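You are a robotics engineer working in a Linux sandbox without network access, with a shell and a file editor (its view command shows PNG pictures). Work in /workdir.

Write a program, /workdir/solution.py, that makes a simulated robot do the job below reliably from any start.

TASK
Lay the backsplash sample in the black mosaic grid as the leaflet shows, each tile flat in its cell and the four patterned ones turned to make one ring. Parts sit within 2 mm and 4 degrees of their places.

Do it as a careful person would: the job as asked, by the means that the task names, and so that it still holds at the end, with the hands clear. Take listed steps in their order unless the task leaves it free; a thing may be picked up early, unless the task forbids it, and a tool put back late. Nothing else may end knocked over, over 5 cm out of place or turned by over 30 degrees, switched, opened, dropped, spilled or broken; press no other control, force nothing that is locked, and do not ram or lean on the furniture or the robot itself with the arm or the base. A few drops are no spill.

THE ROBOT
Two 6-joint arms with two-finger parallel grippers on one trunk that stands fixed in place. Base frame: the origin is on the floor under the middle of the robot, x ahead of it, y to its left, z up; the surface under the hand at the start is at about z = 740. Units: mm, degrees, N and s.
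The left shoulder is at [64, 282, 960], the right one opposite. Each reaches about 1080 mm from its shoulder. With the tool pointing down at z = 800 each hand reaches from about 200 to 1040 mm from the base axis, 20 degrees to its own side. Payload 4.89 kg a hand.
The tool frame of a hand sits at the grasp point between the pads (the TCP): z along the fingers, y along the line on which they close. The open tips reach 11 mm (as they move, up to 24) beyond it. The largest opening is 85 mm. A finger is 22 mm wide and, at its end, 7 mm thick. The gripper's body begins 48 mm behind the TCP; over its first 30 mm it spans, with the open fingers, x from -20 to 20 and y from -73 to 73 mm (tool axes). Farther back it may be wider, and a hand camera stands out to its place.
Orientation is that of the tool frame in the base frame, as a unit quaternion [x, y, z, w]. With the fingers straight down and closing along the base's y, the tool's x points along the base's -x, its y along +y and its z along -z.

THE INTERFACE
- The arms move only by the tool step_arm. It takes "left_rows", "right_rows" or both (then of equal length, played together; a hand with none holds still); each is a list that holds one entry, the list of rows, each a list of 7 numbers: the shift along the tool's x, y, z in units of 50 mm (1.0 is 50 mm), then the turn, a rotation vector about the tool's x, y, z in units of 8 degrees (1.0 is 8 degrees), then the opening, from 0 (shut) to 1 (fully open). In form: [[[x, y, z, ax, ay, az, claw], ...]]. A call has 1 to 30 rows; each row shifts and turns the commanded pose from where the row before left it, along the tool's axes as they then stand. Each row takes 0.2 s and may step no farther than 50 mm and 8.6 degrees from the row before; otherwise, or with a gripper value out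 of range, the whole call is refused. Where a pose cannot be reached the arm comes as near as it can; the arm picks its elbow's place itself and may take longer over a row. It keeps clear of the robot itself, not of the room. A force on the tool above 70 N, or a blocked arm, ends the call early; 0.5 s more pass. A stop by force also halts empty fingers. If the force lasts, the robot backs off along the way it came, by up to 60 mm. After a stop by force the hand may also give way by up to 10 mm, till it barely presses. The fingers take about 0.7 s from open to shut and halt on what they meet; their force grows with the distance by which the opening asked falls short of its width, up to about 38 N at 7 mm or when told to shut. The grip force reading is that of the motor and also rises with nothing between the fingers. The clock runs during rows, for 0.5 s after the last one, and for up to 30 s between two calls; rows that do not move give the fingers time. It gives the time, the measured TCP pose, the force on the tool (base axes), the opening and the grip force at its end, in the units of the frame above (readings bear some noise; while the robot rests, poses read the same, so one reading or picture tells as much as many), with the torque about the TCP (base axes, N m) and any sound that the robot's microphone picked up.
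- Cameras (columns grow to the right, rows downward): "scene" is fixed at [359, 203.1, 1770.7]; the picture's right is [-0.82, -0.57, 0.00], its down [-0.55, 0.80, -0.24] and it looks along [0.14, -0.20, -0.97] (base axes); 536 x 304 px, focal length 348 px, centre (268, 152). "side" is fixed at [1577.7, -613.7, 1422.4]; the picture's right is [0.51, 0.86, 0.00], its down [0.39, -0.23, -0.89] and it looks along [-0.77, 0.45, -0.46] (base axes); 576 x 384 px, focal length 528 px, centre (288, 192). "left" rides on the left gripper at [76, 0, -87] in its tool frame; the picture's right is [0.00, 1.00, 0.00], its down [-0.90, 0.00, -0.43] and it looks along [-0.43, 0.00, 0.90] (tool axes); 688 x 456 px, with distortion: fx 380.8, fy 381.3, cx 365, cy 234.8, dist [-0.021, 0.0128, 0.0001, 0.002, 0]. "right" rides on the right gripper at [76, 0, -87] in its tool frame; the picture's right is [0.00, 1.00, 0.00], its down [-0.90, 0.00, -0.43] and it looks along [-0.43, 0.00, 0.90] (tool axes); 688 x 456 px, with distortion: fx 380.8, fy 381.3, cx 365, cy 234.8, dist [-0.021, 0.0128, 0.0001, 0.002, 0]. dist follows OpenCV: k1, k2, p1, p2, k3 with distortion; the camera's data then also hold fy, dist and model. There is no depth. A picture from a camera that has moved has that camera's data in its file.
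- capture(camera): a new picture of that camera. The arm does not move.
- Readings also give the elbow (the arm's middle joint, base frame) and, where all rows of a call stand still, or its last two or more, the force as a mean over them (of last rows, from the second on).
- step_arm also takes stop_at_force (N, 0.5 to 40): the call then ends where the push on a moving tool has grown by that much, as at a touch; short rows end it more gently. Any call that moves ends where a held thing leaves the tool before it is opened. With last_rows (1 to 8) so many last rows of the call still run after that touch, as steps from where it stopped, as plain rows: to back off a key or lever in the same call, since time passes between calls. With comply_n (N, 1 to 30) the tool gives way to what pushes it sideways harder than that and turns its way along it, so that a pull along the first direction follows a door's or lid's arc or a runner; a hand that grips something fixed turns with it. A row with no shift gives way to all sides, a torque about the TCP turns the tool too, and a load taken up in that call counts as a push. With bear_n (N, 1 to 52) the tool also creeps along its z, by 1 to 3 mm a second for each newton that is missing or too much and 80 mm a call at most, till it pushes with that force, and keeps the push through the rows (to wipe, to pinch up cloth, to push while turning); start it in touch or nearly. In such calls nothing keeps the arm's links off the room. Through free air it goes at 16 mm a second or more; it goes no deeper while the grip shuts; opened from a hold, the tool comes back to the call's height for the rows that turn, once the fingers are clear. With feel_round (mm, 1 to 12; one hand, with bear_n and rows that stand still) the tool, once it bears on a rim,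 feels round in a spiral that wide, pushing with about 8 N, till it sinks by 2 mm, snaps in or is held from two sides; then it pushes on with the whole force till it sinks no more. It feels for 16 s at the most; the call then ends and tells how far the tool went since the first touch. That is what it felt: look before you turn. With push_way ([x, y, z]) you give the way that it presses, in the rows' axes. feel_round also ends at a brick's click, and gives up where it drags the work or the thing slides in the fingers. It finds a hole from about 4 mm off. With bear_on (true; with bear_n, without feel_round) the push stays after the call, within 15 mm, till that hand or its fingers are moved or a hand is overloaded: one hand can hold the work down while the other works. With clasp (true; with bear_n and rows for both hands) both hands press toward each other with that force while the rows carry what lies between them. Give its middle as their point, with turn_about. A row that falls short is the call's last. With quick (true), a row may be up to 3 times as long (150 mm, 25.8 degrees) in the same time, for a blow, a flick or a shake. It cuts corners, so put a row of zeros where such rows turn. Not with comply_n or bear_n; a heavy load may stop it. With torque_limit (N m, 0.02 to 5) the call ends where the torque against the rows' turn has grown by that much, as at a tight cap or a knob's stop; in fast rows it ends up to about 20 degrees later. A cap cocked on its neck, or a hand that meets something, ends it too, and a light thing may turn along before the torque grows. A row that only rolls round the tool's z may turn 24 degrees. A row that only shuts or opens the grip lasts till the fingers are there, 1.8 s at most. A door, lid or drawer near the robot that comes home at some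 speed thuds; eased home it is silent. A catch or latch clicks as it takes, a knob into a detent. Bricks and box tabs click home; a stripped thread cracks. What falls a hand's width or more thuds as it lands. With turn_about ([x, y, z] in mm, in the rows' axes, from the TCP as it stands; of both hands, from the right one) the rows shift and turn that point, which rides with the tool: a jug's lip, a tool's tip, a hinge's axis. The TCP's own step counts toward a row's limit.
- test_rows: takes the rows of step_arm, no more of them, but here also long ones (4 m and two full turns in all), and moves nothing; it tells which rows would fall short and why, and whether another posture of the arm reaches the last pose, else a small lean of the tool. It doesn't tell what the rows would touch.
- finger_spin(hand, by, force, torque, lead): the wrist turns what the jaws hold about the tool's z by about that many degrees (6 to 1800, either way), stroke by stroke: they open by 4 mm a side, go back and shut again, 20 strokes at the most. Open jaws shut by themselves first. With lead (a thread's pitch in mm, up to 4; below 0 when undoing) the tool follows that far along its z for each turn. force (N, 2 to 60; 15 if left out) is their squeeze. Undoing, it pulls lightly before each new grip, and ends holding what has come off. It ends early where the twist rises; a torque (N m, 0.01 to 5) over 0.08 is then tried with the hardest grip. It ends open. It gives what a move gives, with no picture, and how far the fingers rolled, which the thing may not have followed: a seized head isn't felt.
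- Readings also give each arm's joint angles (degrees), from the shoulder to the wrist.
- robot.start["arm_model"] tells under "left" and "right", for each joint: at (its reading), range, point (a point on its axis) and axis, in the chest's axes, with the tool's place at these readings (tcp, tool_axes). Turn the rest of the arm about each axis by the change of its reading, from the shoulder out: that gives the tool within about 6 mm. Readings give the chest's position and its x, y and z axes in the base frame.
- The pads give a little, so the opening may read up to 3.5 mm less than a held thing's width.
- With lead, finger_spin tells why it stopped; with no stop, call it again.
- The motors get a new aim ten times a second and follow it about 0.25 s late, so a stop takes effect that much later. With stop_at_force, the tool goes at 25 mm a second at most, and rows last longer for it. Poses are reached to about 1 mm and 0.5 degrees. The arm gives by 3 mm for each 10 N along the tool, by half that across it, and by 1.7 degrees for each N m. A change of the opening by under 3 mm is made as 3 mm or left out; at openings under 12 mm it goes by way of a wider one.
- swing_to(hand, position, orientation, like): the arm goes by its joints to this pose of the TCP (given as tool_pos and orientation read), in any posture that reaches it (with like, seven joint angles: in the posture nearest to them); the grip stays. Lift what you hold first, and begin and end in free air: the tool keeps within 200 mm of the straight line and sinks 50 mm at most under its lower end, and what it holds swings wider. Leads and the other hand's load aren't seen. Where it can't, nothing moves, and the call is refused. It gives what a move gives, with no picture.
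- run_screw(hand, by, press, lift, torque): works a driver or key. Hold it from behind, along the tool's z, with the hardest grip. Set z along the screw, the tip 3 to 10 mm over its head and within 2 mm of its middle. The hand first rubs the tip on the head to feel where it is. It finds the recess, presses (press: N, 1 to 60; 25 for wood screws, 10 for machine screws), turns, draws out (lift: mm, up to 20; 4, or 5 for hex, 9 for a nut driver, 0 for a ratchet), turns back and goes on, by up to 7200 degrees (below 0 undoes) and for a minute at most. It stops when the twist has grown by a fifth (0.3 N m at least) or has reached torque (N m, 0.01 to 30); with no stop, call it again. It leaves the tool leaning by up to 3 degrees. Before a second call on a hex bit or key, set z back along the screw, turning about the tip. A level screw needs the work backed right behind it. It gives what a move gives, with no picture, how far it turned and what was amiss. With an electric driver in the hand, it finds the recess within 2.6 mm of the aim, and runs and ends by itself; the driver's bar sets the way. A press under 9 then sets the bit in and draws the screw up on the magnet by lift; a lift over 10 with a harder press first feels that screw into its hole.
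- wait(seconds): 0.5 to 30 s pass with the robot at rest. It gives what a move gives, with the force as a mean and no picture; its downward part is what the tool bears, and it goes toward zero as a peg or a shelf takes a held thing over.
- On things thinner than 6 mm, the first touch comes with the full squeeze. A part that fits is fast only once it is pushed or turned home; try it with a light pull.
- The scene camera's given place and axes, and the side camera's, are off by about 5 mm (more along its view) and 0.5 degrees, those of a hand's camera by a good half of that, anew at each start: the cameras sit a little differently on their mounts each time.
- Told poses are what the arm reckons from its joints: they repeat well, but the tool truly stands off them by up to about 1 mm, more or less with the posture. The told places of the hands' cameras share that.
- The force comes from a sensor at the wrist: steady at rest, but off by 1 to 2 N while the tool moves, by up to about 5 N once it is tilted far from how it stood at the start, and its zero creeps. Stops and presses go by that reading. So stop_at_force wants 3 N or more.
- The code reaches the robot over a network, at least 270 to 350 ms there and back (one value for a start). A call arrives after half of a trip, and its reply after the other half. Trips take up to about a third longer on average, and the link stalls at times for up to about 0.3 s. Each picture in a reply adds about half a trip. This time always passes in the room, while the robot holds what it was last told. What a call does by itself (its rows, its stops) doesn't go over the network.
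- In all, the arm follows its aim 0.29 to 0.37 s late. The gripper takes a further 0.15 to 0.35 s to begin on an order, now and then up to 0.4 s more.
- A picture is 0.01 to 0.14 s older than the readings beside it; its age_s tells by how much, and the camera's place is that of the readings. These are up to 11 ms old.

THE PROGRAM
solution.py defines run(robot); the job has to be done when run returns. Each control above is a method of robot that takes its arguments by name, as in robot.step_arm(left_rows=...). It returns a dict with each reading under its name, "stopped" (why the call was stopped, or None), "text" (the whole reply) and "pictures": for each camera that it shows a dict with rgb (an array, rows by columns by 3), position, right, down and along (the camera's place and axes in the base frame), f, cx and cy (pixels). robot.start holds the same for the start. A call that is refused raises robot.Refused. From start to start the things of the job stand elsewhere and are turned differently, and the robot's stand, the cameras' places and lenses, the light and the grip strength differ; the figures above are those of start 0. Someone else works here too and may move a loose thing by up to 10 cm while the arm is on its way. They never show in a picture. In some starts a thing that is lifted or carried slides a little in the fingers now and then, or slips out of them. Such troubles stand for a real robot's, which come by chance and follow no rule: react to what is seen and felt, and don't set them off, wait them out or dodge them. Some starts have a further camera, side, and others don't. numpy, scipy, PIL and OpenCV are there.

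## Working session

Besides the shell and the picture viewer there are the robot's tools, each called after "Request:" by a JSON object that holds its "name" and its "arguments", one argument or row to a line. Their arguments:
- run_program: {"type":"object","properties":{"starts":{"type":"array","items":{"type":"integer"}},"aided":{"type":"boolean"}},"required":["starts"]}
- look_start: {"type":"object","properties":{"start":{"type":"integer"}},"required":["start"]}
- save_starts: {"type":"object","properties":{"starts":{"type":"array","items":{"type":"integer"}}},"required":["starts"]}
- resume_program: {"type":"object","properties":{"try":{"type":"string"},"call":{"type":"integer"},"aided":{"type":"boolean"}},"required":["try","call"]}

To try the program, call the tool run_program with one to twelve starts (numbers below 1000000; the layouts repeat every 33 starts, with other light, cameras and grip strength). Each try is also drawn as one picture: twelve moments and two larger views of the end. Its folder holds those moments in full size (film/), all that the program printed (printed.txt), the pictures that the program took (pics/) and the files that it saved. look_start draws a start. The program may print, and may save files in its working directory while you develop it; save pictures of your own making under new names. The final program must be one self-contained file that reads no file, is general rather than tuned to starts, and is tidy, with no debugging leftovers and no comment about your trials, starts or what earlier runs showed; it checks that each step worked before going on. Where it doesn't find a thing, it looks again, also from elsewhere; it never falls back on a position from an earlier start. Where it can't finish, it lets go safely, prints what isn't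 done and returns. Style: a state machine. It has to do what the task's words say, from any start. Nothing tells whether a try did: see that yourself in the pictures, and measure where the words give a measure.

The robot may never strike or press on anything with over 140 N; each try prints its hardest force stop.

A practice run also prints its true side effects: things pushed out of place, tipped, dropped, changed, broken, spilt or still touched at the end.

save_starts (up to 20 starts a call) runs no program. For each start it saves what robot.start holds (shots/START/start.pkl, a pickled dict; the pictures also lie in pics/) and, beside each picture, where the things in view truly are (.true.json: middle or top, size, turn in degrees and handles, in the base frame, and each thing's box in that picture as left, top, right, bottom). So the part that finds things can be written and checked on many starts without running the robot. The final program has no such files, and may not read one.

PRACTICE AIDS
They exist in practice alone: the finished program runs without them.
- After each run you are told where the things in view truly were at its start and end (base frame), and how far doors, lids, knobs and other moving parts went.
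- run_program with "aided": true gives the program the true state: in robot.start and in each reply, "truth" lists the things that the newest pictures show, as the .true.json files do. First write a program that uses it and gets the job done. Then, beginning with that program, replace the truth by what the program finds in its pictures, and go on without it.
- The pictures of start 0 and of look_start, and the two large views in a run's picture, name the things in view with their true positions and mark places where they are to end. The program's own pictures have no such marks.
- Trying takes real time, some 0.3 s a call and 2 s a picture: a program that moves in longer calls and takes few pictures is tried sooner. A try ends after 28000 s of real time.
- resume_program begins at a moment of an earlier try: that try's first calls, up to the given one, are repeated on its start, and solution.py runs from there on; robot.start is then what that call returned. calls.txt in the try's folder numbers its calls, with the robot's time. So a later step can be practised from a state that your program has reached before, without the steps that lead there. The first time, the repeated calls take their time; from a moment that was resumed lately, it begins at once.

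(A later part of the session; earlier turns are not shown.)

```bash
cd /workdir/dev; cat parts/10_base.py parts/20_view.py
```

```text
"""Lays the backsplash sample in the mosaic grid, in the leaflet's order.

Lengths are in mm and angles in radians. A pose of a tile or of the grid is
[x, y, z, roll, pitch, yaw] of its middle in the base frame.
"""
import itertools
from dataclasses import dataclass, field, replace

import cv2
import numpy as np
from scipy import ndimage
from scipy.optimize import linear_sum_assignment
from scipy.spatial import ConvexHull
from scipy.spatial.transform import Rotation

DEG = np.pi / 180
UP = np.array([0.0, 0.0, 1.0])

# ---------------------------------------------------------------- the things

TABLE_Z = 740.0
GRID_SIZE = np.array([236.0, 276.0, 20.0])
GRID_Z = TABLE_Z + GRID_SIZE[2] / 2
GRID_FLOOR = 5.0        # heights over the grid's middle
GRID_RIDGE = 9.0
GRID_PLATE = 2.0
RIB_FOOT = 1.55         # half widths of a rib
RIB_CREST = 0.4


@dataclass(frozen=True)
class Kind:
    name: str
    colour: str
    size: tuple
    rounding: float
    turns: int          # in how many ways it looks the same from above


PATTERNED = Kind("patterned", "white", (48.0, 48.0, 10.0), 1.5, 1)
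WHITE = Kind("long white", "white", (100.0, 48.0, 10.0), 1.5, 2)
GREEN = Kind("green", "green", (48.0, 48.0, 10.0), 1.5, 4)
LINER = Kind("blue liner", "blue", (100.0, 16.0, 16.0), 3.0, 2)
KINDS = (PATTERNED, WHITE, GREEN, LINER)
DOT_RADIUS, ARC_RADIUS, ARC_WIDTH = 13.7, 34.8, 16.4    # the pattern, from its yellow corner

# The leaflet's steps: kind, x, y and yaw in the grid. A patterned tile has its
# yellow corner at its own (-x, -y), so these yaws turn the arcs into one ring.
PLAN = (
    [(PATTERNED, 26 * sx, 26 * sy, q * 90 * DEG)
     for q, (sx, sy) in enumerate([(1, 1), (-1, 1), (-1, -1), (1, -1)])]
    + [(WHITE, 0, 78 * s, 0.0) for s in (1, -1)]
    + [(WHITE, 78 * s, 0, 90 * DEG) for s in (1, -1)]
    + [(GREEN, 78 * sx, 78 * sy, 0.0) for sx in (1, -1) for sy in (1, -1)]
    + [(LINER, 52 * sx, 114 * sy, 0.0) for sx in (1, -1) for sy in (1, -1)]
)

RIBS = (
    [((104 * s, -124), (104 * s, 124)) for s in (1, -1)]
    + [((52 * s, -104), (52 * s, 104)) for s in (1, -1)]
    + [((0, 104 * s), (0, 124 * s)) for s in (1, -1)]
    + [((-104, y * s), (104, y * s)) for y in (52, 104, 124) for s in (1, -1)]
    + [((0, -52), (0, 52)), ((-52, 0), (52, 0))]
)

# ------------------------------------------------------------------ geometry


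def unit(v):
    v = np.asarray(v, float)
    return v / np.maximum(np.linalg.norm(v, axis=-1, keepdims=True), 1e-12)


def wrap(angle, period=2 * np.pi):
    return (angle + period / 2) % period - period / 2


def heading(angle):
    return np.stack([np.cos(angle), np.sin(angle)], -1)


def turned(xy, angle):
    xy = np.asarray(xy, float)
    c, s = np.cos(angle), np.sin(angle)
    return np.stack([c * xy[..., 0] - s * xy[..., 1], s * xy[..., 0] + c * xy[..., 1]], -1)


def frame_of(pose):
    """The 4 x 4 matrix of a pose."""
    frame = np.eye(4)
    frame[:3, :3] = Rotation.from_euler("xyz", pose[3:6]).as_matrix()
    frame[:3, 3] = pose[:3]
    return frame


def pose_of(frame):
    return np.r_[frame[:3, 3], Rotation.from_matrix(frame[:3, :3]).as_euler("xyz")]


def apply(frame, points):
    return points @ frame[:3, :3].T + frame[:3, 3]


def box(frame, size, centre=(0, 0, 0)):
    """A solid that can hide things from a camera."""
    return frame @ frame_of([*centre, 0, 0, 0]), np.asarray(size, float) / 2


def outline(xy, yaw, size, step=4.0):
    """Points round a rectangle."""
    a, b = size[0] / 2, size[1] / 2
    corners = np.array([(a, b), (-a, b), (-a, -b), (a, -b), (a, b)])
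    points = [np.linspace(p, q, int(np.linalg.norm(q - p) / step) + 2)
              for p, q in zip(corners, corners[1:])]
    return np.asarray(xy[:2]) + turned(np.vstack(points), yaw)


def patch(xs, ys, step=2.0):
    """Points that cover a rectangle between these bounds."""
    axes = [np.linspace(a, b, int(abs(b - a) / step) + 2) for a, b in (xs, ys)]
    return np.stack(np.meshgrid(*axes), -1).reshape(-1, 2)


def gap_to(points, pose, size):
    """How far the points lie outside a rectangle (negative inside)."""
    over = np.abs(turned(points - pose[:2], -pose[5])) - np.asarray(size[:2]) / 2
    return np.linalg.norm(np.maximum(over, 0), axis=-1) + np.minimum(over.max(-1), 0)


def rib_distance(xy):
    """How far points of the grid lie from the nearest rib's middle line."""
    return np.min([gap_to(xy - np.add(start, end) / 2, np.zeros(6), np.abs(np.subtract(end, start)))
                   for start, end in RIBS], 0)


def seat_in_grid(cell):
    """The pose, in the grid's frame, of a tile that sits in a cell."""
    kind, x, y, yaw = PLAN[cell]
    return np.array([x, y, GRID_FLOOR + kind.size[2] / 2, 0, 0, yaw])


def tip_length(width):
    """How far the finger tips reach beyond the TCP at an opening."""
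    return np.interp(width, [0, 17, 34, 48, 60, 73, 85], [23.7, 23.8, 22.9, 21.2, 18.7, 15.3, 10.7])


def gripper_boxes(tool, width):
    tip, half = tip_length(width), width / 2
    boxes = []
    for s in (1, -1):
        boxes += [box(tool, (25, 9.5, 42), (0, s * (half + 3.7), tip - 20)),
                  box(tool, (19, 11, 30), (0, s * (half + 10), tip - 32)),
                  box(tool, (32, 30, 30), (0, s * (half + 18), tip - 55)),
                  box(tool, (40, 70, 30), (0, s * (half + 40), -54))]
    return boxes


def robust_solve(residuals, start, mean, sigma, scale, rounds=4):
    """Least squares that disregards outliers, with a prior on every unknown."""
    x = np.array(start, float)
    steps = np.minimum(sigma, 1.0) * 1e-3
    for _ in range(rounds):
        r = residuals(x)
        slopes = np.stack([(residuals(x + d) - r) / s for d, s in zip(np.diag(steps), steps)], 1)
        weight = 1 / (1 + (r / scale) ** 2) ** 2 / max(scale, 1.0) ** 2
        normal = slopes.T @ (slopes * weight[:, None]) + np.diag(1 / sigma ** 2)
        x -= np.linalg.solve(normal, slopes.T @ (weight * r) + (x - mean) / sigma ** 2)
    return x, np.sqrt(np.diag(np.linalg.inv(normal)))


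# -------------------------------------------------------------------- seeing


def camera_frame(picture):
    frame = np.eye(4)
    axes = np.array([picture["right"], picture["down"], picture["along"]], float).T
    frame[:3, :3] = Rotation.from_matrix(axes).as_matrix()
    frame[:3, 3] = picture["position"]
    return frame


class View:
    """A picture with its camera; `mount` corrects the camera's told place."""

    def __init__(self, picture, mount=np.zeros(6), tool=None, width=85.0, bench=None):
        self.rgb = np.asarray(picture["rgb"], np.float32)
        self.grey = self.rgb.mean(2)
        self.focal = np.array([picture["f"], picture.get("fy", picture["f"])], float)
        self.centre = np.array([picture["cx"], picture["cy"]], float) - 0.5
        self.dist = np.array(picture.get("dist", np.zeros(5)), float)
        self.told = camera_frame(picture)
        self.tool, self.bench = tool, bench
        self.blockers = [] if tool is None else gripper_boxes(tool, width)
        self.remount(mount)

    def remount(self, mount):
        self.frame = self.told @ frame_of(mount)
        self.eye = self.frame[:3, 3]

    def depth(self, points):
        return (points - self.eye) @ self.frame[:3, 2]

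    def project(self, points):
        local = (points - self.eye) @ self.frame[:3, :3]
        z = np.maximum(local[..., 2], 1e-3)
        x, y = np.clip(local[..., 0] / z, -3, 3), np.clip(local[..., 1] / z, -3, 3)
        k1, k2, p1, p2, k3 = self.dist
        r = x * x + y * y
        radial = 1 + r * (k1 + r * (k2 + r * k3))
        bent = np.stack([x * radial + 2 * p1 * x * y + p2 * (r + 2 * x * x),
                         y * radial + 2 * p2 * x * y + p1 * (r + 2 * y * y)], -1)
        return bent * self.focal + self.centre

    def rays(self, pixels):
        """Directions through the pixels, each one mm deep."""
        matrix = np.array([[self.focal[0], 0, self.centre[0]], [0, self.focal[1], self.centre[1]], [0, 0, 1]])
        flat = cv2.undistortPoints(np.asarray(pixels, float).reshape(-1, 1, 2), matrix, self.dist)[:, 0]
        return np.c_[flat, np.ones(len(flat))] @ self.frame[:3, :3].T

    def sees(self, points, others=(), border=4):
        """Which points lie in the picture and behind none of the solids."""
        pixels = self.project(points)
        limit = np.array(self.grey.shape[::-1]) - 1 - border
        seen = (pixels >= border).all(-1) & (pixels <= limit).all(-1) & (self.depth(points) > 20)
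        for frame, half in itertools.chain(self.blockers, others):
            origin = (self.eye - frame[:3, 3]) @ frame[:3, :3]
            way = (points[seen] - self.eye) @ frame[:3, :3] + 1e-9
            a, b = (-half - origin) / way, (half - origin) / way
            enter, leave = np.minimum(a, b).max(-1), np.maximum(a, b).min(-1)
            seen[seen] = (enter > leave) | (enter > 1) | (leave < 0)
        return seen

    def sample(self, image, pixels):
        pixels = np.asarray(pixels, np.float32)
        return cv2.remap(image, pixels[..., 0], pixels[..., 1], cv2.INTER_LINEAR,
                         borderMode=cv2.BORDER_REPLICATE)


@dataclass
class Edges:
    """Points of a body's outline with the lines on which a picture shows them."""
    view: View
    points: np.ndarray
    found: np.ndarray
    normals: np.ndarray
    sought: int

    def misses(self, frame):
        return ((self.view.project(apply(frame, self.points)) - self.found) * self.normals).sum(-1)


def trace(view, frame, contour, contrast, reach, others):
    """Looks across a predicted outline for the nearest clear edge.

    The contour gives points, tangents and outward directions in the body's
    frame; `contrast` turns colour profiles into edge strengths (1 is clear).
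    """
    points, tangents, outward = contour
    seen = view.sees(apply(frame, points), others) & view.sees(apply(frame, points + outward + 0.5 * UP), others)
    points, tangents, outward = points[seen], tangents[seen], outward[seen]
    if len(points) == 0:
        return Edges(view, points, points[:, :2], points[:, :2], 0)
    at = view.project(apply(frame, points))
    along = unit(view.project(apply(frame, points + tangents)) - at)
    normals = along[:, ::-1] * [1, -1]
    normals *= np.sign(((view.project(apply(frame, points + outward)) - at) * normals).sum(-1))[:, None]
    offsets = np.arange(-reach - 1.5, reach + 1.6, 0.5)
    across = at[:, None] + offsets[:, None] * normals[:, None]
    profiles = np.mean([view.sample(view.rgb, across + k * along[:, None]) for k in (-1.5, 0, 1.5)], 0)
    strength = contrast(profiles[:, :-4], profiles[:, 4:])
    offsets = offsets[2:-2]
    middle = strength[:, 1:-1]
    peaks = (middle >= strength[:, :-2]) & (middle > strength[:, 2:]) & (middle > 1)
    merit = np.where(peaks, np.sqrt(np.abs(middle)) * np.exp(-0.5 * (offsets[1:-1] / reach) ** 2), 0)
    rows, best = np.flatnonzero(merit.max(1) > 0), merit.argmax(1) + 1
    before, top, after = (strength[rows, best[rows] + k] for k in (-1, 0, 1))
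    shift = offsets[best[rows]] + 0.25 * (before - after) / (before - 2 * top + after)
    return Edges(view, points[rows], at[rows] + shift[:, None] * normals[rows], normals[rows], len(points))


@dataclass
class Fit:
    frame: np.ndarray
    shift: np.ndarray   # from the first guess, in its own axes
    spread: np.ndarray
    support: int        # outline points that the pictures bear out
    share: float        # of those in sight
    edges: list

    @property
    def pose(self):
        return pose_of(self.frame)


def fit_outline(views, contour_for, contrast, guess, sigma, slack, others=()):
    """Moves a body from a guessed frame, by about `slack` mm at most, till its outline meets the pictures'."""
    sigma, shift = np.array(sigma, float), np.zeros(6)

    def misses(x):
        return np.concatenate([e.misses(guess @ frame_of(x)) for e in edges])

    for share in (1, 0.6, 0.35, 0, 0):
        frame, edges, scale = guess @ frame_of(shift), [], 0
        for view in views:
            eye = (view.eye - frame[:3, 3]) @ frame[:3, :3]
            reach = max(2.0, round(share * slack * view.focal[0] / np.linalg.norm(eye)))
            edges.append(trace(view, frame, contour_for(eye), contrast, reach, others))
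            scale = max(scale, reach * 0.5)
        if sum(len(e.points) for e in edges) < 8:
            return Fit(guess, np.zeros(6), sigma, 0, 0.0, [])
        shift, spread = robust_solve(misses, shift, np.zeros(6), sigma, scale, rounds=3)
    support = int((np.abs(misses(shift)) < 1.0).sum())
    return Fit(guess @ frame_of(shift), shift, spread, support, support / sum(e.sought for e in edges), edges)


def joined(contours):
    return tuple(np.vstack(parts) for parts in zip(*contours))


def line_contour(start, end, step, trim, side, profile, eye):
    """One side of a long straight body: of its cross-section's corners, given
    as (outward, up), the one that stands out farthest as seen from the eye."""
    start, end = np.array([*start, 0.0]), np.array([*end, 0.0])
    tangent, length = unit(end - start), np.linalg.norm(end - start)
    outward = side * np.array([tangent[1], -tangent[0], 0])
    eye_out, eye_up = (eye - start) @ outward, eye[2]
    out, up = max(profile, key=lambda c: (c[0] - eye_out) / (eye_up - c[1]))
    spots = np.linspace(trim, length - trim, max(2, int((length - 2 * trim) / step) + 1))
    points = start + spots[:, None] * tangent + out * outward + up * UP
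    return points, np.tile(tangent, (len(spots), 1)), np.tile(outward, (len(spots), 1))


def rim_contour(size, step, trim, profile, eye):
    """The four sides of a rectangular body."""
    a, b = size[0] / 2, size[1] / 2
    corners = [(a, b), (-a, b), (-a, -b), (a, -b), (a, b)]
    return joined(line_contour(start, end, step, trim, 1, profile, eye) for start, end in zip(corners, corners[1:]))


def tile_contour(kind, eye):
    r, c = kind.rounding, kind.size[2] / 2
    profile = [(r * np.cos(t) - r, s * (c - r + r * np.sin(t)))
               for s in (1, -1) for t in np.linspace(0, np.pi / 2, 7)]
    return rim_contour(kind.size, min(2.5, kind.size[1] / 12), r + 1.5, profile, eye)


def grid_contour(eye, filled=()):
    """The grid's rim and its ribs; in filled cells, the upper edges of the tiles in place of the ribs."""
    profile = [(RIB_FOOT, GRID_FLOOR), (RIB_CREST, GRID_RIDGE)]
    ribs = joined(line_contour(start, end, 5.0, 5.0, side, profile, eye) for start, end in RIBS for side in (1, -1))
    parts = [rim_contour(GRID_SIZE, 4.0, 5.0, [(0, -GRID_SIZE[2] / 2), (0, GRID_PLATE)], eye)]
    for cell in filled:
        kind, pose = PLAN[cell][0], seat_in_grid(cell)
        bare = gap_to(ribs[0][:, :2] + 2 * ribs[2][:, :2], pose, kind.size) > 1
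        ribs = tuple(part[bare] for part in ribs)
        frame = frame_of(pose)
        points, tangents, outward = tile_contour(kind, (eye - pose[:3]) @ frame[:3, :3])
        upper = np.flatnonzero(points[:, 2] > 0)[::2 if kind is not LINER else 4]
        parts.append((apply(frame, points[upper]), tangents[upper] @ frame[:3, :3].T, -outward[upper] @ frame[:3, :3].T))
    return joined([ribs, *parts])


def dark_to_light(inner, outer):
    inner, outer = inner.mean(-1), outer.mean(-1)
    return (outer - inner) / 7.0 * (outer > 1.15 * inner)
```

```bash
cd /workdir/dev; cat parts/30_find.py parts/40_room.py parts/45_world.py
```

```text
def colour_change(inner, outer):
    level = (inner + outer).mean(1, keepdims=True) / 2 + 10
    change = (outer - inner) / level
    light = change.mean(-1)
    tint = np.linalg.norm(change - light[..., None], axis=-1)
    return np.hypot(light / 0.12, tint / 0.05)


def fit_tile(views, kind, guess, sigma, slack, others=()):
    return fit_outline(views, lambda eye: tile_contour(kind, eye), colour_change, guess, sigma, slack, others)


def fit_grid(views, pose, slack, others=(), loose=1.0, filled=()):
    sigma = [slack, slack, 0.4 * loose, 0.15 * DEG * loose, 0.15 * DEG * loose, slack / 150]
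    level = frame_of([pose[0], pose[1], GRID_Z, 0, 0, pose[5]])
    return fit_outline(views, lambda eye: grid_contour(eye, filled), dark_to_light, level, sigma, slack, others)


def solve_mount(fits):
    """The error of a hand camera's told place, from its pictures of one unmoved grid."""
    edges = [fit.edges[0] for fit in fits]
    x, y, _, _, _, yaw = fits[0].pose

    def misses(unknowns):
        for e in edges:
            e.view.remount(unknowns[:6])
        return np.concatenate([e.misses(frame_of(unknowns[6:])) for e in edges])

    mean = np.r_[np.zeros(6), x, y, GRID_Z, 0, 0, yaw]
    sigma = np.array([0.6, 0.6, 0.8, 0.002, 0.002, 0.002, 10, 10, 0.02, 1e-4, 1e-4, 0.1])
    solution = robust_solve(misses, mean, mean, sigma, 6.0)[0]
    solution = robust_solve(misses, solution, mean, sigma, 1.5, rounds=6)[0]
    return solution[:6], solution[6:], np.median(np.abs(misses(solution)))


def bench_colour(view, grid):
    """The colour of the bench round the grid in this picture, if enough of it shows."""
    ring = np.vstack([outline(grid, grid[5], GRID_SIZE[:2] + more) for more in (40, 80, 120)])
    ring = np.c_[ring, np.full(len(ring), TABLE_Z)]
    ring = ring[view.sees(ring)]
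    if len(ring) < 300:
        return None
    colours = view.sample(view.rgb, view.project(ring)[None])[0]
    tan = colours[:, 2] < 0.8 * colours[:, 0]
    return np.median(colours[tan], 0) if tan.mean() > 0.4 else None


def ramp(values, zero, one):
    return np.clip((values - zero) / (one - zero), 0, 1).astype(np.float32)


class Chart:
    """A picture redrawn as seen from straight above, true for things at height z."""

    def __init__(self, view, z, low, high, pitch, hidden=None, reach=1500.0):
        self.pitch, self.low = pitch, np.asarray(low, float)
        axes = [np.arange(a, b, pitch) for a, b in zip(low, high)]
        self.xy = np.stack(np.meshgrid(*axes, indexing="ij"), -1)
        points = np.dstack([self.xy, np.full(self.xy.shape[:2], z)])
        self.seen = view.sees(points, border=2) & (np.linalg.norm(points - view.eye, axis=-1) < reach)
        if hidden:
            self.seen &= ~hidden(view.eye, points)
        blur = max(0.5, 0.35 * pitch * view.focal[0] / (view.eye[2] - z))
        self.rgb = view.sample(cv2.GaussianBlur(view.rgb, (0, 0), blur), view.project(points))

    def shades(self, bench):
        """How much each spot looks like each colour, judged against the bench's."""
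        logs = np.log(self.rgb + 8) - np.log(bench + 8)
        greener, bluer = logs[..., 1] - logs[..., 0] - 0.14, logs[..., 2] - logs[..., 0] - 0.39
        light = logs.mean(-1)
        shades = {
            "white": ramp(np.hypot(2 * greener, bluer), 0.3, 0.15) * ramp(light, 0.05, 0.25),
            "green": ramp(np.minimum(greener - 0.55 * bluer, greener), 0.04, 0.16) * ramp(light, -1.0, -0.7),
            "blue": ramp(np.minimum(bluer - greener, bluer), 0.05, 0.22) * ramp(light, -1.2, -0.9),
            "yellow": ramp(bluer, -0.55, -0.9),
            "bench": ramp(np.hypot(2 * (greener + 0.14), bluer + 0.39), 0.26, 0.14) * ramp(light, -0.9, -0.6),
        }
        return {name: shade * self.seen for name, shade in shades.items()}

    def at(self, layer, xy):
        """A layer's values at these places; 0 off the chart."""
        cells = (np.asarray(xy) - self.low) / self.pitch
        return ndimage.map_coordinates(layer.astype(np.float32), np.moveaxis(cells, -1, 0), order=1)

    def match(self, layers, stencil, radius, period, step):
        """For each spot, the best score of a stencil laid on it, and its yaw."""
        half = np.arange(-int(radius / self.pitch), int(radius / self.pitch) + 1) * self.pitch
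        around = np.stack(np.meshgrid(half, half, indexing="ij"), -1)
        yaws = np.arange(0, period, step)
        scores = np.array([sum(cv2.filter2D(layers[name], -1, weights.astype(np.float32),
                                            borderType=cv2.BORDER_CONSTANT)
                               for name, weights in stencil(turned(around, -yaw)).items()) for yaw in yaws])
        return scores.max(0), yaws[scores.argmax(0)]


def evenly(weights):
    return weights / weights.sum()


def grid_stencil(xy):
    inside = -gap_to(xy, np.zeros(6), GRID_SIZE)
    rib = rib_distance(xy)
    frame = (inside > 2) & (inside < 14)
    lines = ramp(rib, 5, 1) * (inside > 18)
    light = ((rib > 7) & (inside > 18), (inside < -4) & (inside > -16))
    return {"light": (evenly(light[0]) + evenly(light[1]) - evenly(frame) - evenly(lines)) / 2}


def find_grid(view, low, high):
    """The most grid-like place in a picture: its score and pose."""
    chart = Chart(view, GRID_Z + GRID_FLOOR, low, high, 4.0)
    logs = np.log(chart.rgb.mean(-1) + 8)
    seen = chart.seen.astype(np.float32)
    around = cv2.GaussianBlur(logs * seen, (0, 0), 3) / (cv2.GaussianBlur(seen, (0, 0), 3) + 1e-3)
    light = np.clip((logs - around) / 0.15, -1, 1) * seen
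    scores, yaws = chart.match({"light": light}, grid_stencil, 204, np.pi, 2.5 * DEG)
    best = np.unravel_index(scores.argmax(), scores.shape)
    return scores[best], np.array([*chart.xy[best], GRID_Z, 0, 0, yaws[best]])


def tile_stencil(kind, xy):
    gap = gap_to(xy, np.zeros(6), kind.size)
    inside = ramp(gap, 1, -4)
    wide = 4.0 if kind is LINER else 0.0
    rim = evenly(ramp(gap - wide, 0, 5) * ramp(gap - wide, 11, 8))
    if kind is not PATTERNED:
        return {kind.colour: evenly(inside) - rim}
    radius = np.linalg.norm(xy + np.array(kind.size[:2]) / 2, axis=-1)
    arc = np.abs(radius - ARC_RADIUS) - ARC_WIDTH / 2
    white = evenly(inside * ramp(np.minimum(arc, radius - DOT_RADIUS), -1, 2))
    blue, yellow = evenly(inside * ramp(arc, 1, -2)), evenly(inside * ramp(radius - DOT_RADIUS, 1, -2))
    return {"white": 0.45 * white - 0.2 * blue - 0.3 * rim, "blue": 0.45 * blue - 0.3 * white - 0.3 * rim,
            "yellow": 0.2 * yellow}


def lying(kind, xy, yaw):
    """The pose of a tile that lies on the bench."""
    return np.array([xy[0], xy[1], TABLE_Z + kind.size[2] / 2, 0, 0, yaw])


def spot_tiles(chart, shades, kinds=KINDS, least=0.55):
    """Rough places of the tiles in a chart, the clearest first: score, kind and pose."""
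    found = []
    for kind in kinds:
        scores, yaws = chart.match(shades, lambda xy: tile_stencil(kind, xy), np.hypot(*kind.size[:2]) / 2 + 12,
                                   2 * np.pi / kind.turns, (5 if kind.size[0] > 60 else 7.5) * DEG)
        peaks = (scores > least) & (scores == ndimage.maximum_filter(scores, int(30 / chart.pitch)))
        found += [(score, kind, lying(kind, xy, yaw))
                  for score, xy, yaw in zip(scores[peaks], chart.xy[peaks], yaws[peaks])]
    kept = []
    for score, kind, pose in sorted(found, key=lambda f: -f[0]):
        core = outline(pose, pose[5], np.array(kind.size[:2]) / 2)
        if all(gap_to(core, other, k.size).min() > 0 for _, k, other in kept):
            kept.append((score, kind, pose))
    return kept


# ------------------------------------------------------------------ the room

AREA_LOW, AREA_HIGH = np.array([170.0, -700.0]), np.array([1370.0, 700.0])


def stereo_points(first, *others):
    """Points of whatever shows edges in neighbouring pictures, by a sweep in depth."""
    height, width = first.grey.shape
    pixels = np.stack(np.meshgrid(np.arange(width), np.arange(height)), -1).astype(float)
    rays = first.rays(pixels.reshape(-1, 2)).reshape(height, width, 3)
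    free = first.sees(first.eye + 300 * rays, border=6)

    def detail(view):
        smooth = cv2.GaussianBlur(view.grey, (0, 0), 0.8)
        return np.log(smooth + 20) - cv2.GaussianBlur(np.log(smooth + 20), (0, 0), 3.0)

    def window(image):
        return cv2.blur(image, (9, 9))

    own = detail(first)
    power = window(own * own)
    theirs = [np.dstack([detail(view), free]).astype(np.float32) for view in others]
    nearness = np.linspace(1 / 170, 1 / 3000, 200)
    coarse = rays[::4, ::4]
    spots = (pixels / 4).astype(np.float32)
    scores = np.empty((len(nearness), height, width), np.float16)
    for k, near in enumerate(nearness):
        score = np.ones_like(own)
        for view, image in zip(others, theirs):
            where = first.sample(view.project(first.eye + coarse / near).astype(np.float32), spots)
            warped = cv2.remap(image, where, None, cv2.INTER_LINEAR)
            other, seen = cv2.split(warped)
            match = 2 * window(own * other) / (power + window(other * other) + 1e-5)
            score = np.minimum(score, np.where(seen > 0.99, match, 0.8))
        scores[k] = score
    best = scores.argmax(0)
    rows, cols = np.nonzero(free & (power > 0.025 ** 2) & (scores.max(0) > 0.62))
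    curves, best = scores[:, rows, cols].astype(np.float32), np.clip(best[rows, cols], 1, len(nearness) - 2)
    away = np.abs(np.arange(len(nearness))[:, None] - best) > 4
    single = np.where(away, curves, -1).max(0) < curves.max(0) - 0.04
    before, top, after = (curves[best + k, np.arange(len(best))] for k in (-1, 0, 1))
    step = best + np.clip(0.5 * (before - after) / np.minimum(before - 2 * top + after, -1e-3), -0.5, 0.5)
    near = np.interp(step, np.arange(len(nearness)), nearness)
    return (first.eye + rays[rows, cols] / near[:, None])[single]


def before_plain_bench(view, points):
    """Which points would stand where a picture shows nothing but bench."""
    logs = np.log(cv2.GaussianBlur(view.rgb, (0, 0), 1.0) + 8) - np.log(view.bench + 8)
    tan = np.hypot(2 * (logs[..., 1] - logs[..., 0]), logs[..., 2] - logs[..., 0]) < 0.16
    plain = ndimage.binary_erosion(tan & (logs.mean(-1) > -0.7), np.ones((7, 7)))
    found = view.sees(points)
    found[found] = plain[tuple(np.round(view.project(points[found])).astype(int).T[::-1])]
    return found


def trusted_points(clouds, views):
    """The stations' points that no picture belies and that are dense or seen from two stations."""
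    low, high = np.r_[AREA_LOW, TABLE_Z + 26], np.r_[AREA_HIGH, TABLE_Z + 386]
    clouds = [cloud[((cloud > low) & (cloud < high)).all(1)] for cloud in clouds]
    for view in views:
        clouds = [cloud[~before_plain_bench(view, cloud)] for cloud in clouds]
    counts = np.array([np.histogramdd(cloud, np.round((high - low) / 10).astype(int), list(zip(low, high)))[0]
                       for cloud in clouds])

    def within(size):
        return ndimage.uniform_filter(counts, (1, size, size, size), mode="constant") * size ** 3

    trusted = ((within(3) > 5.5).sum(0) >= 2) | (within(5).max(0) > 320)
    points = np.vstack(clouds)
    return points[trusted[tuple(((points - low) / 10).astype(int).T)]]


class Room:
    """What stands on and about the bench, as a map of heights."""

    PITCH, LAYER = 5.0, 10.0

    def __init__(self, points, grid, tiles=()):
        points = points[gap_to(points[:, :2], grid, GRID_SIZE) > np.where(points[:, 2] < TABLE_Z + 55, 12, 4)]
        for pose, size in tiles:
            points = points[(gap_to(points[:, :2], pose, size) > 12) | (points[:, 2] > TABLE_Z + 55)]
        axes = [np.arange(a, b, self.PITCH) for a, b in zip(AREA_LOW, AREA_HIGH + 1)]
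        self.xy = np.stack(np.meshgrid(*axes, indexing="ij"), -1)
        top = np.zeros(self.xy.shape[:2])
        np.maximum.at(top, self.index(points), points[:, 2])
        top = ndimage.grey_closing(top, 7)
        top = np.minimum(top, ndimage.rank_filter(top, -16, 11) + 10)
        parts = ndimage.label(ndimage.binary_opening(top > 0, np.ones((3, 3))))[0]
        large = (parts > 0) & (np.bincount(parts.ravel())[parts] >= 20)
        self.top = top * ndimage.binary_dilation(large, np.ones((3, 3)))
        solid = self.top[..., None] + self.LAYER / 2 >= TABLE_Z + self.LAYER * np.arange(56)
        solid[0, 0, 0] = True
        self.distance = ndimage.distance_transform_edt(~solid, (self.PITCH, self.PITCH, self.LAYER))
        self.inland = self.usable = np.zeros_like(top)

    def index(self, points):
        cells = np.round((points[..., :2] - AREA_LOW) / self.PITCH).astype(int)
        return tuple(np.moveaxis(np.clip(cells, 0, np.array(self.xy.shape[:2]) - 1), -1, 0))

    def room_round(self, points):
        """How far the points are from anything that stands there."""
        cells = (points - np.r_[AREA_LOW, TABLE_Z]) / (self.PITCH, self.PITCH, self.LAYER)
        return ndimage.map_coordinates(self.distance, np.moveaxis(cells, -1, 0), order=1, mode="nearest")

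    def hidden(self, eye, points):
        """Which points have something standing between them and the eye."""
        top, hidden = ndimage.grey_dilation(self.top, 3), False
        for z in np.arange(TABLE_Z + 55, min(top.max(), eye[2]), 12):
            share = (z - points[..., 2:]) / (eye[2] - points[..., 2:])
            hidden = hidden | (top[self.index(points + share * (eye - points))] >= z)
        return hidden | np.zeros(points.shape[:-1], bool)

    def map_bench(self, views, things):
        """Notes how far each spot lies inside the bench's top, and inside the part in use."""
        charts = [Chart(view, TABLE_Z, AREA_LOW, AREA_HIGH + 1, self.PITCH, self.hidden) for view in views]
        votes = sum(chart.shades(view.bench)["bench"] for chart, view in zip(charts, views))
        bench = votes > 0.5 * sum(chart.seen.astype(int) for chart in charts)
        for pose, size in things:
            bench |= gap_to(self.xy, pose, size) < 3
        bench = ndimage.binary_closing(ndimage.binary_opening(bench), iterations=4) & (self.top == 0)
        parts = ndimage.label(bench)[0]
        bench = parts == parts[self.index(things[0][0])]
        sides = ConvexHull(np.vstack([outline(pose, pose[5], size) for pose, size in things])).equations
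        in_use = (self.xy @ sides[:, :2].T + sides[:, 2]).max(-1) < 12
        self.inland = ndimage.distance_transform_edt(bench) * self.PITCH
        self.usable = ndimage.distance_transform_edt(bench & in_use) * self.PITCH


@dataclass(eq=False)
class Tile:
    """A tile that is not yet in its cell."""
    kind: Kind
    pose: np.ndarray
    doubt: float
    barred: set = field(default_factory=set)     # ways of taking it that failed where it lies

    @property
    def stray(self):
        return self.pose[2] > TABLE_Z + self.kind.size[2] / 2 + 1.5

    def top(self, xy):
        """The height of its upper face over these places."""
        normal = frame_of(self.pose)[:3, 2]
        return self.pose[2] + (self.kind.size[2] / 2 - (xy - self.pose[:2]) @ normal[:2]) / normal[2]

    def put(self, pose, doubt):
        if np.linalg.norm(pose[:2] - self.pose[:2]) > 8:
            self.barred = set()
        self.pose, self.doubt = pose, doubt


def gripped(tool, pose, quarter):
    """A tile's frame in the tool's, once the fingers have shut on it and squared it up."""
    square_on = frame_of([0, 0, 0, 0, 0, quarter * 90 * DEG])
    held = np.linalg.inv(tool) @ frame_of(pose) @ square_on
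    pitch = np.arctan2(-held[2, 0], -held[0, 0])
    return frame_of([held[0, 3], 0, held[2, 3], 0, np.pi - pitch, 0]) @ np.linalg.inv(square_on)


@dataclass
class Load:
    """A tile in a hand."""
    tile: Tile
    quarter: int
    held: np.ndarray    # its frame in the tool's

    def solid(self, view):
        return box(view.tool @ self.held, np.add(self.tile.kind.size, 2))

    def measure(self, view):
        """Finds how the tile sits between the fingers; tells whether the picture shows it there."""
        square_on = frame_of([0, 0, 0, 0, 0, self.quarter * 90 * DEG])
        guess, sigma = view.tool @ self.held @ square_on, [5, 1, 1, 0.4 * DEG, 3 * DEG, 0.6 * DEG]
        best = None
        for starts in (itertools.product((0, 4, -4, 9, -9), [0], [0]),
                       itertools.product((0, 6, -6, 13, -13), (0, -3), (0, 10, -10, 22, -22))):
            for slide, sink, pitch in starts:
                start = guess @ frame_of([slide, 0, sink, 0, pitch * DEG, 0])
                fit = fit_tile([view], self.tile.kind, start, sigma, 2.5)
                if best is None or fit.share > best.share + 0.02:
                    best = fit
            if best.share > 0.85:
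                break
        if best.share > 0.6:
            self.held = np.linalg.inv(view.tool) @ best.frame @ np.linalg.inv(square_on)
        return best.share > 0.6


class World:
    """What is known of the grid, the tiles and their surroundings."""

    def __init__(self, room, grid):
        self.room, self.grid = room, grid
        self.tiles, self.filled = [], set()

    def cell(self, number, grid=None):
        """The frame of a tile that sits in this cell."""
        return frame_of(self.grid if grid is None else grid) @ frame_of(seat_in_grid(number))

    def empty(self, kind=None):
        return [n for n, cell in enumerate(PLAN) if n not in self.filled and kind in (None, cell[0])]

    def loose(self, kind):
        return [tile for tile in self.tiles if tile.kind is kind]

    def things(self, *but):
        """Pose and size of the grid and of the loose tiles."""
        return [(self.grid, GRID_SIZE)] + [(t.pose, t.kind.size) for t in self.tiles if t not in but]

    def solids(self, *but):
        """The tiles, loose or laid, as solids that hide things; laid ones lean enough to leave their own edges free."""
        return ([box(frame_of(t.pose), t.kind.size) for t in self.tiles if t not in but]
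                + [box(self.cell(n), np.subtract(PLAN[n][0].size, PLAN[n][0].rounding * 0.7))
                   for n in self.filled if n not in but])

    def floor(self, xy, *but):
        """The height of whatever lies under these places."""
        height = np.maximum(self.room.top[self.room.index(xy)], TABLE_Z)
        local = turned(xy - self.grid[:2], -self.grid[5])
        over = gap_to(xy, self.grid, GRID_SIZE)
        if over.min() < 0:
            relief = np.where(rib_distance(local) < RIB_FOOT, GRID_RIDGE, np.where(over > -13, GRID_PLATE, GRID_FLOOR))
            height = np.where(over < 0, GRID_Z + relief, height)
            for n in self.filled - set(but):
                size = PLAN[n][0].size
                height[gap_to(local, seat_in_grid(n), size) < 0] = GRID_Z + GRID_FLOOR + size[2]
        for tile in self.tiles:
            if tile not in but:
                height = np.maximum(height, tile.top(xy) * (gap_to(xy, tile.pose, tile.kind.size) < 0))
        return height

    def set_grid(self, pose):
        """Takes a new pose of the grid, which looks the same from either end; tells how far it moved."""
        turn = wrap(pose[5] - self.grid[5], np.pi)
        moved_by = np.linalg.norm(pose[:2] - self.grid[:2]) + 150 * abs(turn)
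        self.grid = np.array([pose[0], pose[1], GRID_Z, 0, 0, self.grid[5] + turn])
        return moved_by

    def see_grid(self, view, others=(), loose=1.0):
        """Measures the grid in a picture, about where it was; None if it doesn't show there."""
        fit = fit_grid([view], self.grid, 3 + loose, [*others, *self.solids()], loose, self.filled)
        if fit.support < 60 or fit.share < 0.5 or fit.spread[:2].max() > 0.4 * loose:
            return None
        self.set_grid(fit.pose)
        return fit

    def seek_grid(self, view, others=(), loose=1.0):
        """The same for a grid that may have been moved."""
        before = self.grid
        fit = self.see_grid(view, others, loose)
        if fit is None:
            self.set_grid(find_grid(view, before[:2] - 330, before[:2] + 330)[1])
            fit = self.see_grid(view, others, max(loose, 5))
        if fit is None:
            self.grid = before
        return fit

    def see_laid(self, views, cell, slack=3.0):
        """Measures the tile that should sit in a cell."""
        sigma = [slack, slack, 1.5, 3 * DEG, 3 * DEG, slack * DEG]
        return fit_tile(views, PLAN[cell][0], self.cell(cell), sigma, slack, self.solids(cell))

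    def search_spots(self, near=None):
        """Places from which to look the bench over, those near a given one first."""
        room, spots = self.room, []
        likely = (ndimage.distance_transform_edt(room.usable == 0) * room.PITCH < 110) & (room.inland > 10)
        left = room.xy[::4, ::4][likely[::4, ::4]]
        left = left[gap_to(left, self.grid, GRID_SIZE) > 0]
        while len(left):
            apart = np.linalg.norm(left[:, None] - left, axis=-1)
            best = (apart < 170).sum(1).argmax()
            spots.append(left[best])
            left = left[apart[best] >= 170]
        return spots if near is None else sorted(spots, key=lambda spot: np.linalg.norm(spot - near[:2]))

    def chart(self, view, z, reach):
        """A chart of just the part of the bench that a picture shows."""
        rough = Chart(view, z, AREA_LOW, AREA_HIGH, 20.0, reach=reach)
        xy = rough.xy[rough.seen]
        return Chart(view, z, xy.min(0) - 20, xy.max(0) + 20, 2.5, self.room.hidden, reach) if len(xy) else None

    def sightings(self, view, chart, shades):
        """The tiles that lie wholly in sight on the bench."""
        seen = []
        for score, kind, pose in spot_tiles(chart, shades):
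            size = np.array(kind.size[:2])
            rim = outline(pose, pose[5], size + 22)
            rim = rim[(chart.at(chart.seen, rim) > 0.5) & (gap_to(rim, self.grid, GRID_SIZE) > 0)]
            if (chart.at(chart.seen, outline(pose, pose[5], size + 2)).mean() < 0.93
                    or gap_to(pose[:2], self.grid, GRID_SIZE) < 0
                    or len(rim) < 15 or chart.at(shades["bench"], rim).mean() < 0.35):
                continue
            distance = np.linalg.norm(view.eye - pose[:3])
            others = [solid for solid in self.solids() if np.linalg.norm(solid[0][:2, 3] - pose[:2]) > 20]
            fit = fit_tile([view], kind, frame_of(pose), [4, 4, 0.01, 1e-4, 1e-4, 4 * DEG], 4, others)
            if fit.share > 0.5:
                seen.append(Tile(kind, lying(kind, fit.pose, fit.pose[5]), distance / 200))
            elif score > 0.85:
                seen.append(Tile(kind, pose, 2 + distance / 200))
        return seen

    def notice(self, view, reach=520.0):
        """Brings the loose tiles up to date with a picture; gives those that it showed."""
        chart = self.chart(view, TABLE_Z + 10, reach)
        if chart is None or view.bench is None:
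            return []
        shades, shown = chart.shades(view.bench), []
        for new in self.sightings(view, chart, shades):
            core = outline(new.pose, new.pose[5], np.array(new.kind.size[:2]) * 0.7)
            there = [t for t in self.tiles if t not in shown and not t.stray
                     and gap_to(core, t.pose, t.kind.size).min() < 0]
            old = next((t for t in there if t.kind is new.kind), None)
            self.tiles = [t for t in self.tiles if t not in there or t is old]
            if old is None:
                self.tiles.append(new)
            else:
                turn = wrap(new.pose[5] - old.pose[5], 2 * np.pi / old.kind.turns)
                new.pose[5] = old.pose[5] + turn
                off = np.linalg.norm(new.pose[:2] - old.pose[:2]) + 25 * abs(turn)
                if new.doubt < 1.3 * old.doubt or off > 2 * new.doubt + 2:
                    old.put(new.pose, new.doubt)
            shown.append(old or new)
        for tile in [t for t in self.tiles if t not in shown]:
            face = tile.pose[:2] + turned(patch(*[(-0.4 * s, 0.4 * s) for s in tile.kind.size[:2]], 4), tile.pose[5])
            if not tile.stray and chart.at(shades["bench"], face).mean() > 0.6:
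                self.tiles.remove(tile)
        return shown
```

```bash
cd /workdir/dev; cat parts/50_arm.py
```

```text
# ------------------------------------------------------------------ the arms
#
# An aim is [x, y, z, lean x, lean y, yaw] of a TCP. The lean says which way and
# how far the fingers point off the vertical; the camera looks along the yaw.

DOWN = Rotation.from_euler("y", np.pi)
OPEN = 85.0
ROW_SHIFT, ROW_TURN, MOST_ROWS = 50.0, 8 * DEG, 30


class Trouble(Exception):
    """A step did not work out."""


def axes_of(aims):
    aims = np.asarray(aims, float)
    zero = np.zeros_like(aims[..., 0])
    lean = Rotation.from_rotvec(np.stack([aims[..., 4], -aims[..., 3], zero], -1))
    return (lean * Rotation.from_rotvec(np.stack([zero, zero, aims[..., 5]], -1)) * DOWN).as_matrix()


def tool_frame(aim):
    frame = np.eye(4)
    frame[:3, :3], frame[:3, 3] = axes_of(aim), aim[:3]
    return frame


def aim_of(frame):
    point = frame[:3, 2]
    lean = unit(point[:2]) * np.arctan2(np.hypot(*point[:2]), -point[2])
    upright = Rotation.from_rotvec([-lean[1], lean[0], 0]).as_matrix() @ frame[:3, :3]
    return np.r_[frame[:3, 3], lean, np.arctan2(-upright[1, 0], -upright[0, 0])]


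def moved(aim, x=0.0, y=0.0, z=0.0):
    return np.asarray(aim, float) + [x, y, z, 0, 0, 0]


def at_height(aim, z):
    return moved(aim, z=z - aim[2])


def between(aims, shift, turn):
    """The way through the aims, in steps no longer than these."""
    way = [aims[0]]
    for a, b in zip(aims, aims[1:]):
        count = max(np.linalg.norm(b[:3] - a[:3]) / shift,
                    (abs(b[5] - a[5]) + np.linalg.norm(b[3:5] - a[3:5])) / turn)
        way += list(np.linspace(a, b, int(np.ceil(count - 1e-6)) + 1)[1:])
    return np.array(way)


def hand_spheres(width):
    """Centres (tool frame) and radii of balls that hold the gripper and its camera."""
    half, tip = width / 2, tip_length(width)
    balls = [(0, 0, z, 42) for z in (-85, -115, -145, -175, -205, -240, -265)]
    balls += [(50, 0, -115, 24), (86, 0, -104, 33)]
    for s in (1, -1):
        balls += [(0, s * (half + 5), tip - 24, 16), (0, s * (half + 10), tip - 45, 20),
                  (0, s * min(half + 22, 54), -52, 22), (0, s * 42, -72, 24)]
    return np.array(balls, float)


class Arm:
    def __init__(self, robot, side, readings):
        self.robot, self.side, self.readings = robot, side, readings
        model = robot.start["arm_model"][side]
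        point, axis = np.array(model["point"]), np.array(model["axis"])

        def apart(p, joint):
            return np.linalg.norm(np.cross(p - point[joint], axis[joint]))

        self.base = point[0] + robot.start["chest position"]
        self.upper, self.fore = apart(point[3], 1), apart(point[4], 3)
        self.wrist, self.hand = apart(point[5], 6), apart(np.array(model["tcp"]), 5)
        across = np.cross(UP, np.cross(axis[1], UP))
        self.offsets = [(point[k] - point[0]) @ across for k in (1, 3, 5)]
        self.roll_range = model["range"][6][1] * DEG
        self.lens = np.linalg.inv(self.tool) @ camera_frame(robot.start["pictures"][side])
        self.mount, self.calibrated, self.bench = np.zeros(6), False, None
        self.outward = np.sign(self.base[1])
        self.rest = np.array([330, 520 * self.outward, 1240, 0, 0, 0])
        self.opening, self.parked = OPEN, False

    @property
    def tool(self):
        frame = np.eye(4)
        frame[:3, :3] = Rotation.from_quat(self.readings[self.side + "_orientation"]).as_matrix()
        frame[:3, 3] = self.readings[self.side + "_tool_pos"]
        return frame

    @property
    def aim(self):
        return self.unwound(aim_of(self.tool))

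    @property
    def width(self):
        return self.readings[self.side + "_gripper_width"]

    @property
    def force(self):
        return np.array(self.readings[self.side + "_ft_force"], float)

    def bearing(self, wrists):
        """The heading of the plane in which the arm stands to put its wrist there."""
        way = wrists - self.base
        reach = np.maximum(np.hypot(way[..., 0], way[..., 1]), abs(self.offsets[2]) + 1)
        return np.arctan2(way[..., 1], way[..., 0]) - np.arcsin(self.offsets[2] / reach)

    def unwound(self, aims):
        """The same aims, with the yaws that the last joint can take."""
        aims = np.array(aims, float)
        ahead = self.bearing(aims[..., :3] - self.hand * axes_of(aims)[..., 2])
        aims[..., 5] = ahead + wrap(aims[..., 5] - ahead)
        return aims

    def posture(self, aims, width):
        """For each aim: mm of reach to spare (below 0 if none), and balls that hold the arm."""
        axes = axes_of(aims)
        wrist = aims[:, :3] - self.hand * axes[:, :, 2]
        bearing = self.bearing(wrist)
        ahead = np.c_[heading(bearing), np.zeros(len(aims))]
        across = np.cross(UP, ahead)
        link = unit(np.cross(axes[:, :, 2], across))
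        knuckle = wrist - self.wrist * link
        u, v = ((knuckle - self.base) * ahead).sum(1), knuckle[:, 2] - self.base[2]
        span = np.hypot(u, v)
        spare = np.minimum(self.upper + self.fore - span, span - 190)
        roll = np.arctan2((np.cross(-axes[:, :, 0], link) * axes[:, :, 2]).sum(1),
                          -(axes[:, :, 0] * link).sum(1))
        roll += np.round((aims[:, 5] - bearing - roll) / (2 * np.pi)) * 2 * np.pi
        spare[np.abs(roll) > self.roll_range - 4 * DEG] = -100
        spare[np.abs((axes[:, :, 2] * across).sum(1)) > np.cos(25 * DEG)] = -100
        bend = np.clip((self.upper ** 2 + span ** 2 - self.fore ** 2) / (2 * self.upper * span), -1, 1)
        rise = np.arctan2(v, u) + np.arccos(bend)
        elbow = self.base + self.upper * (np.cos(rise)[:, None] * ahead + np.sin(rise)[:, None] * UP)
        end = knuckle - self.offsets[2] * across
        upper, fore = self.offsets[0] * across, self.offsets[1] * across
        capsules = [(self.base + upper, elbow + upper, 62, 9), (elbow + upper, elbow + fore, 68, 3),
                    (elbow + fore, end + fore, 48, 11), (end + fore - 0.15 * upper, knuckle, 50, 5),
                    (knuckle - 25 * link, wrist, 50, 4)]
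        hand = hand_spheres(width)
        centres = [a + k * (b - a) for a, b, _, count in capsules for k in np.linspace(0, 1, count)]
        centres = np.concatenate([np.stack(centres, 1),
                                  aims[:, None, :3] + np.einsum("nij,kj->nki", axes, hand[:, :3])], 1)
        radii = np.r_[[r for _, _, r, count in capsules for _ in range(count)], hand[:, 3]]
        return spare, centres, radii

    def rows(self, aims, step, turn=ROW_TURN):
        way = between([self.aim, *aims], step, turn)
        axes, rows = axes_of(way), []
        for k in range(1, len(way)):
            shift = (way[k, :3] - way[k - 1, :3]) @ axes[k - 1] / ROW_SHIFT
            turn = Rotation.from_matrix(axes[k - 1].T @ axes[k]).as_rotvec() / ROW_TURN
            rows.append([*map(float, shift), *map(float, turn), self.opening / OPEN])
        return rows

    def still(self, count):
        return [[0.0] * 6 + [self.opening / OPEN]] * count

    def play(self, rows, **options):
        """Plays rows; tells why they were stopped, if they were."""
        for k in range(0, len(rows), MOST_ROWS):
            reply = self.robot.step_arm(**{self.side + "_rows": [rows[k:k + MOST_ROWS]]}, **options)
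            self.readings.update(reply)
            if reply["stopped"]:
                return reply["stopped"]
        return None

    def can_follow(self, aims):
        rows = self.rows(aims, 120.0, 25 * DEG)[:MOST_ROWS] or self.still(1)
        reply = self.robot.test_rows(**{self.side + "_rows": [rows]})
        return not reply.get(self.side + " hand would fall short")

    def move(self, *aims, step=45.0, **options):
        return self.play(self.rows(aims, step) + self.still(1), **options)

    def miss(self, aim):
        """How far the hand is from an aim, with turns counted at the end of a long tile."""
        off = self.unwound(aim) - self.aim
        return np.linalg.norm(off[:2]) + 40 * abs(off[5])

    def settle(self, aim, tolerance):
        """Goes to an aim nearby. The arm ignores tiny steps, so it comes at it anew if it ends beside it."""
        stopped = self.move(aim, step=20.0)
        for _ in range(4):
            if stopped or self.miss(aim) < tolerance:
                break
            stopped = self.move(aim + [3, 3, 3, 0, 0, 2 * DEG], aim, step=20.0)
        if stopped or self.miss(aim) > 2 * tolerance + 1:
            raise Trouble(f"the {self.side} hand did not come to its place")

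    def feel_down(self, z):
        """Sinks to a height, or till something is in the way; tells how far above it the hand stays."""
        self.move(at_height(self.aim, z), step=4.0, stop_at_force=4.0)
        return self.aim[2] - z

    def rise(self, by):
        return self.move(moved(self.aim, z=by), step=20.0)

    def grip(self, opening):
        self.opening = float(np.clip(opening, 0, OPEN))
        return self.play(self.still(3))

    def look(self):
        picture = self.robot.capture(camera=self.side)["pictures"][self.side]
        tool = camera_frame(picture) @ np.linalg.inv(self.lens)
        return View(picture, self.mount, tool, self.width, self.bench)


def move_both(arms, aims):
    rows = [arm.rows([aim], 45.0) for arm, aim in zip(arms, aims)]
    count = max(map(len, rows)) + 1
    rows = [own + arm.still(count - len(own)) for arm, own in zip(arms, rows)]
    for k in range(0, count, MOST_ROWS):
        reply = arms[0].robot.step_arm(**{arm.side + "_rows": [own[k:k + MOST_ROWS]] for arm, own in zip(arms, rows)})
        arms[0].readings.update(reply)
```

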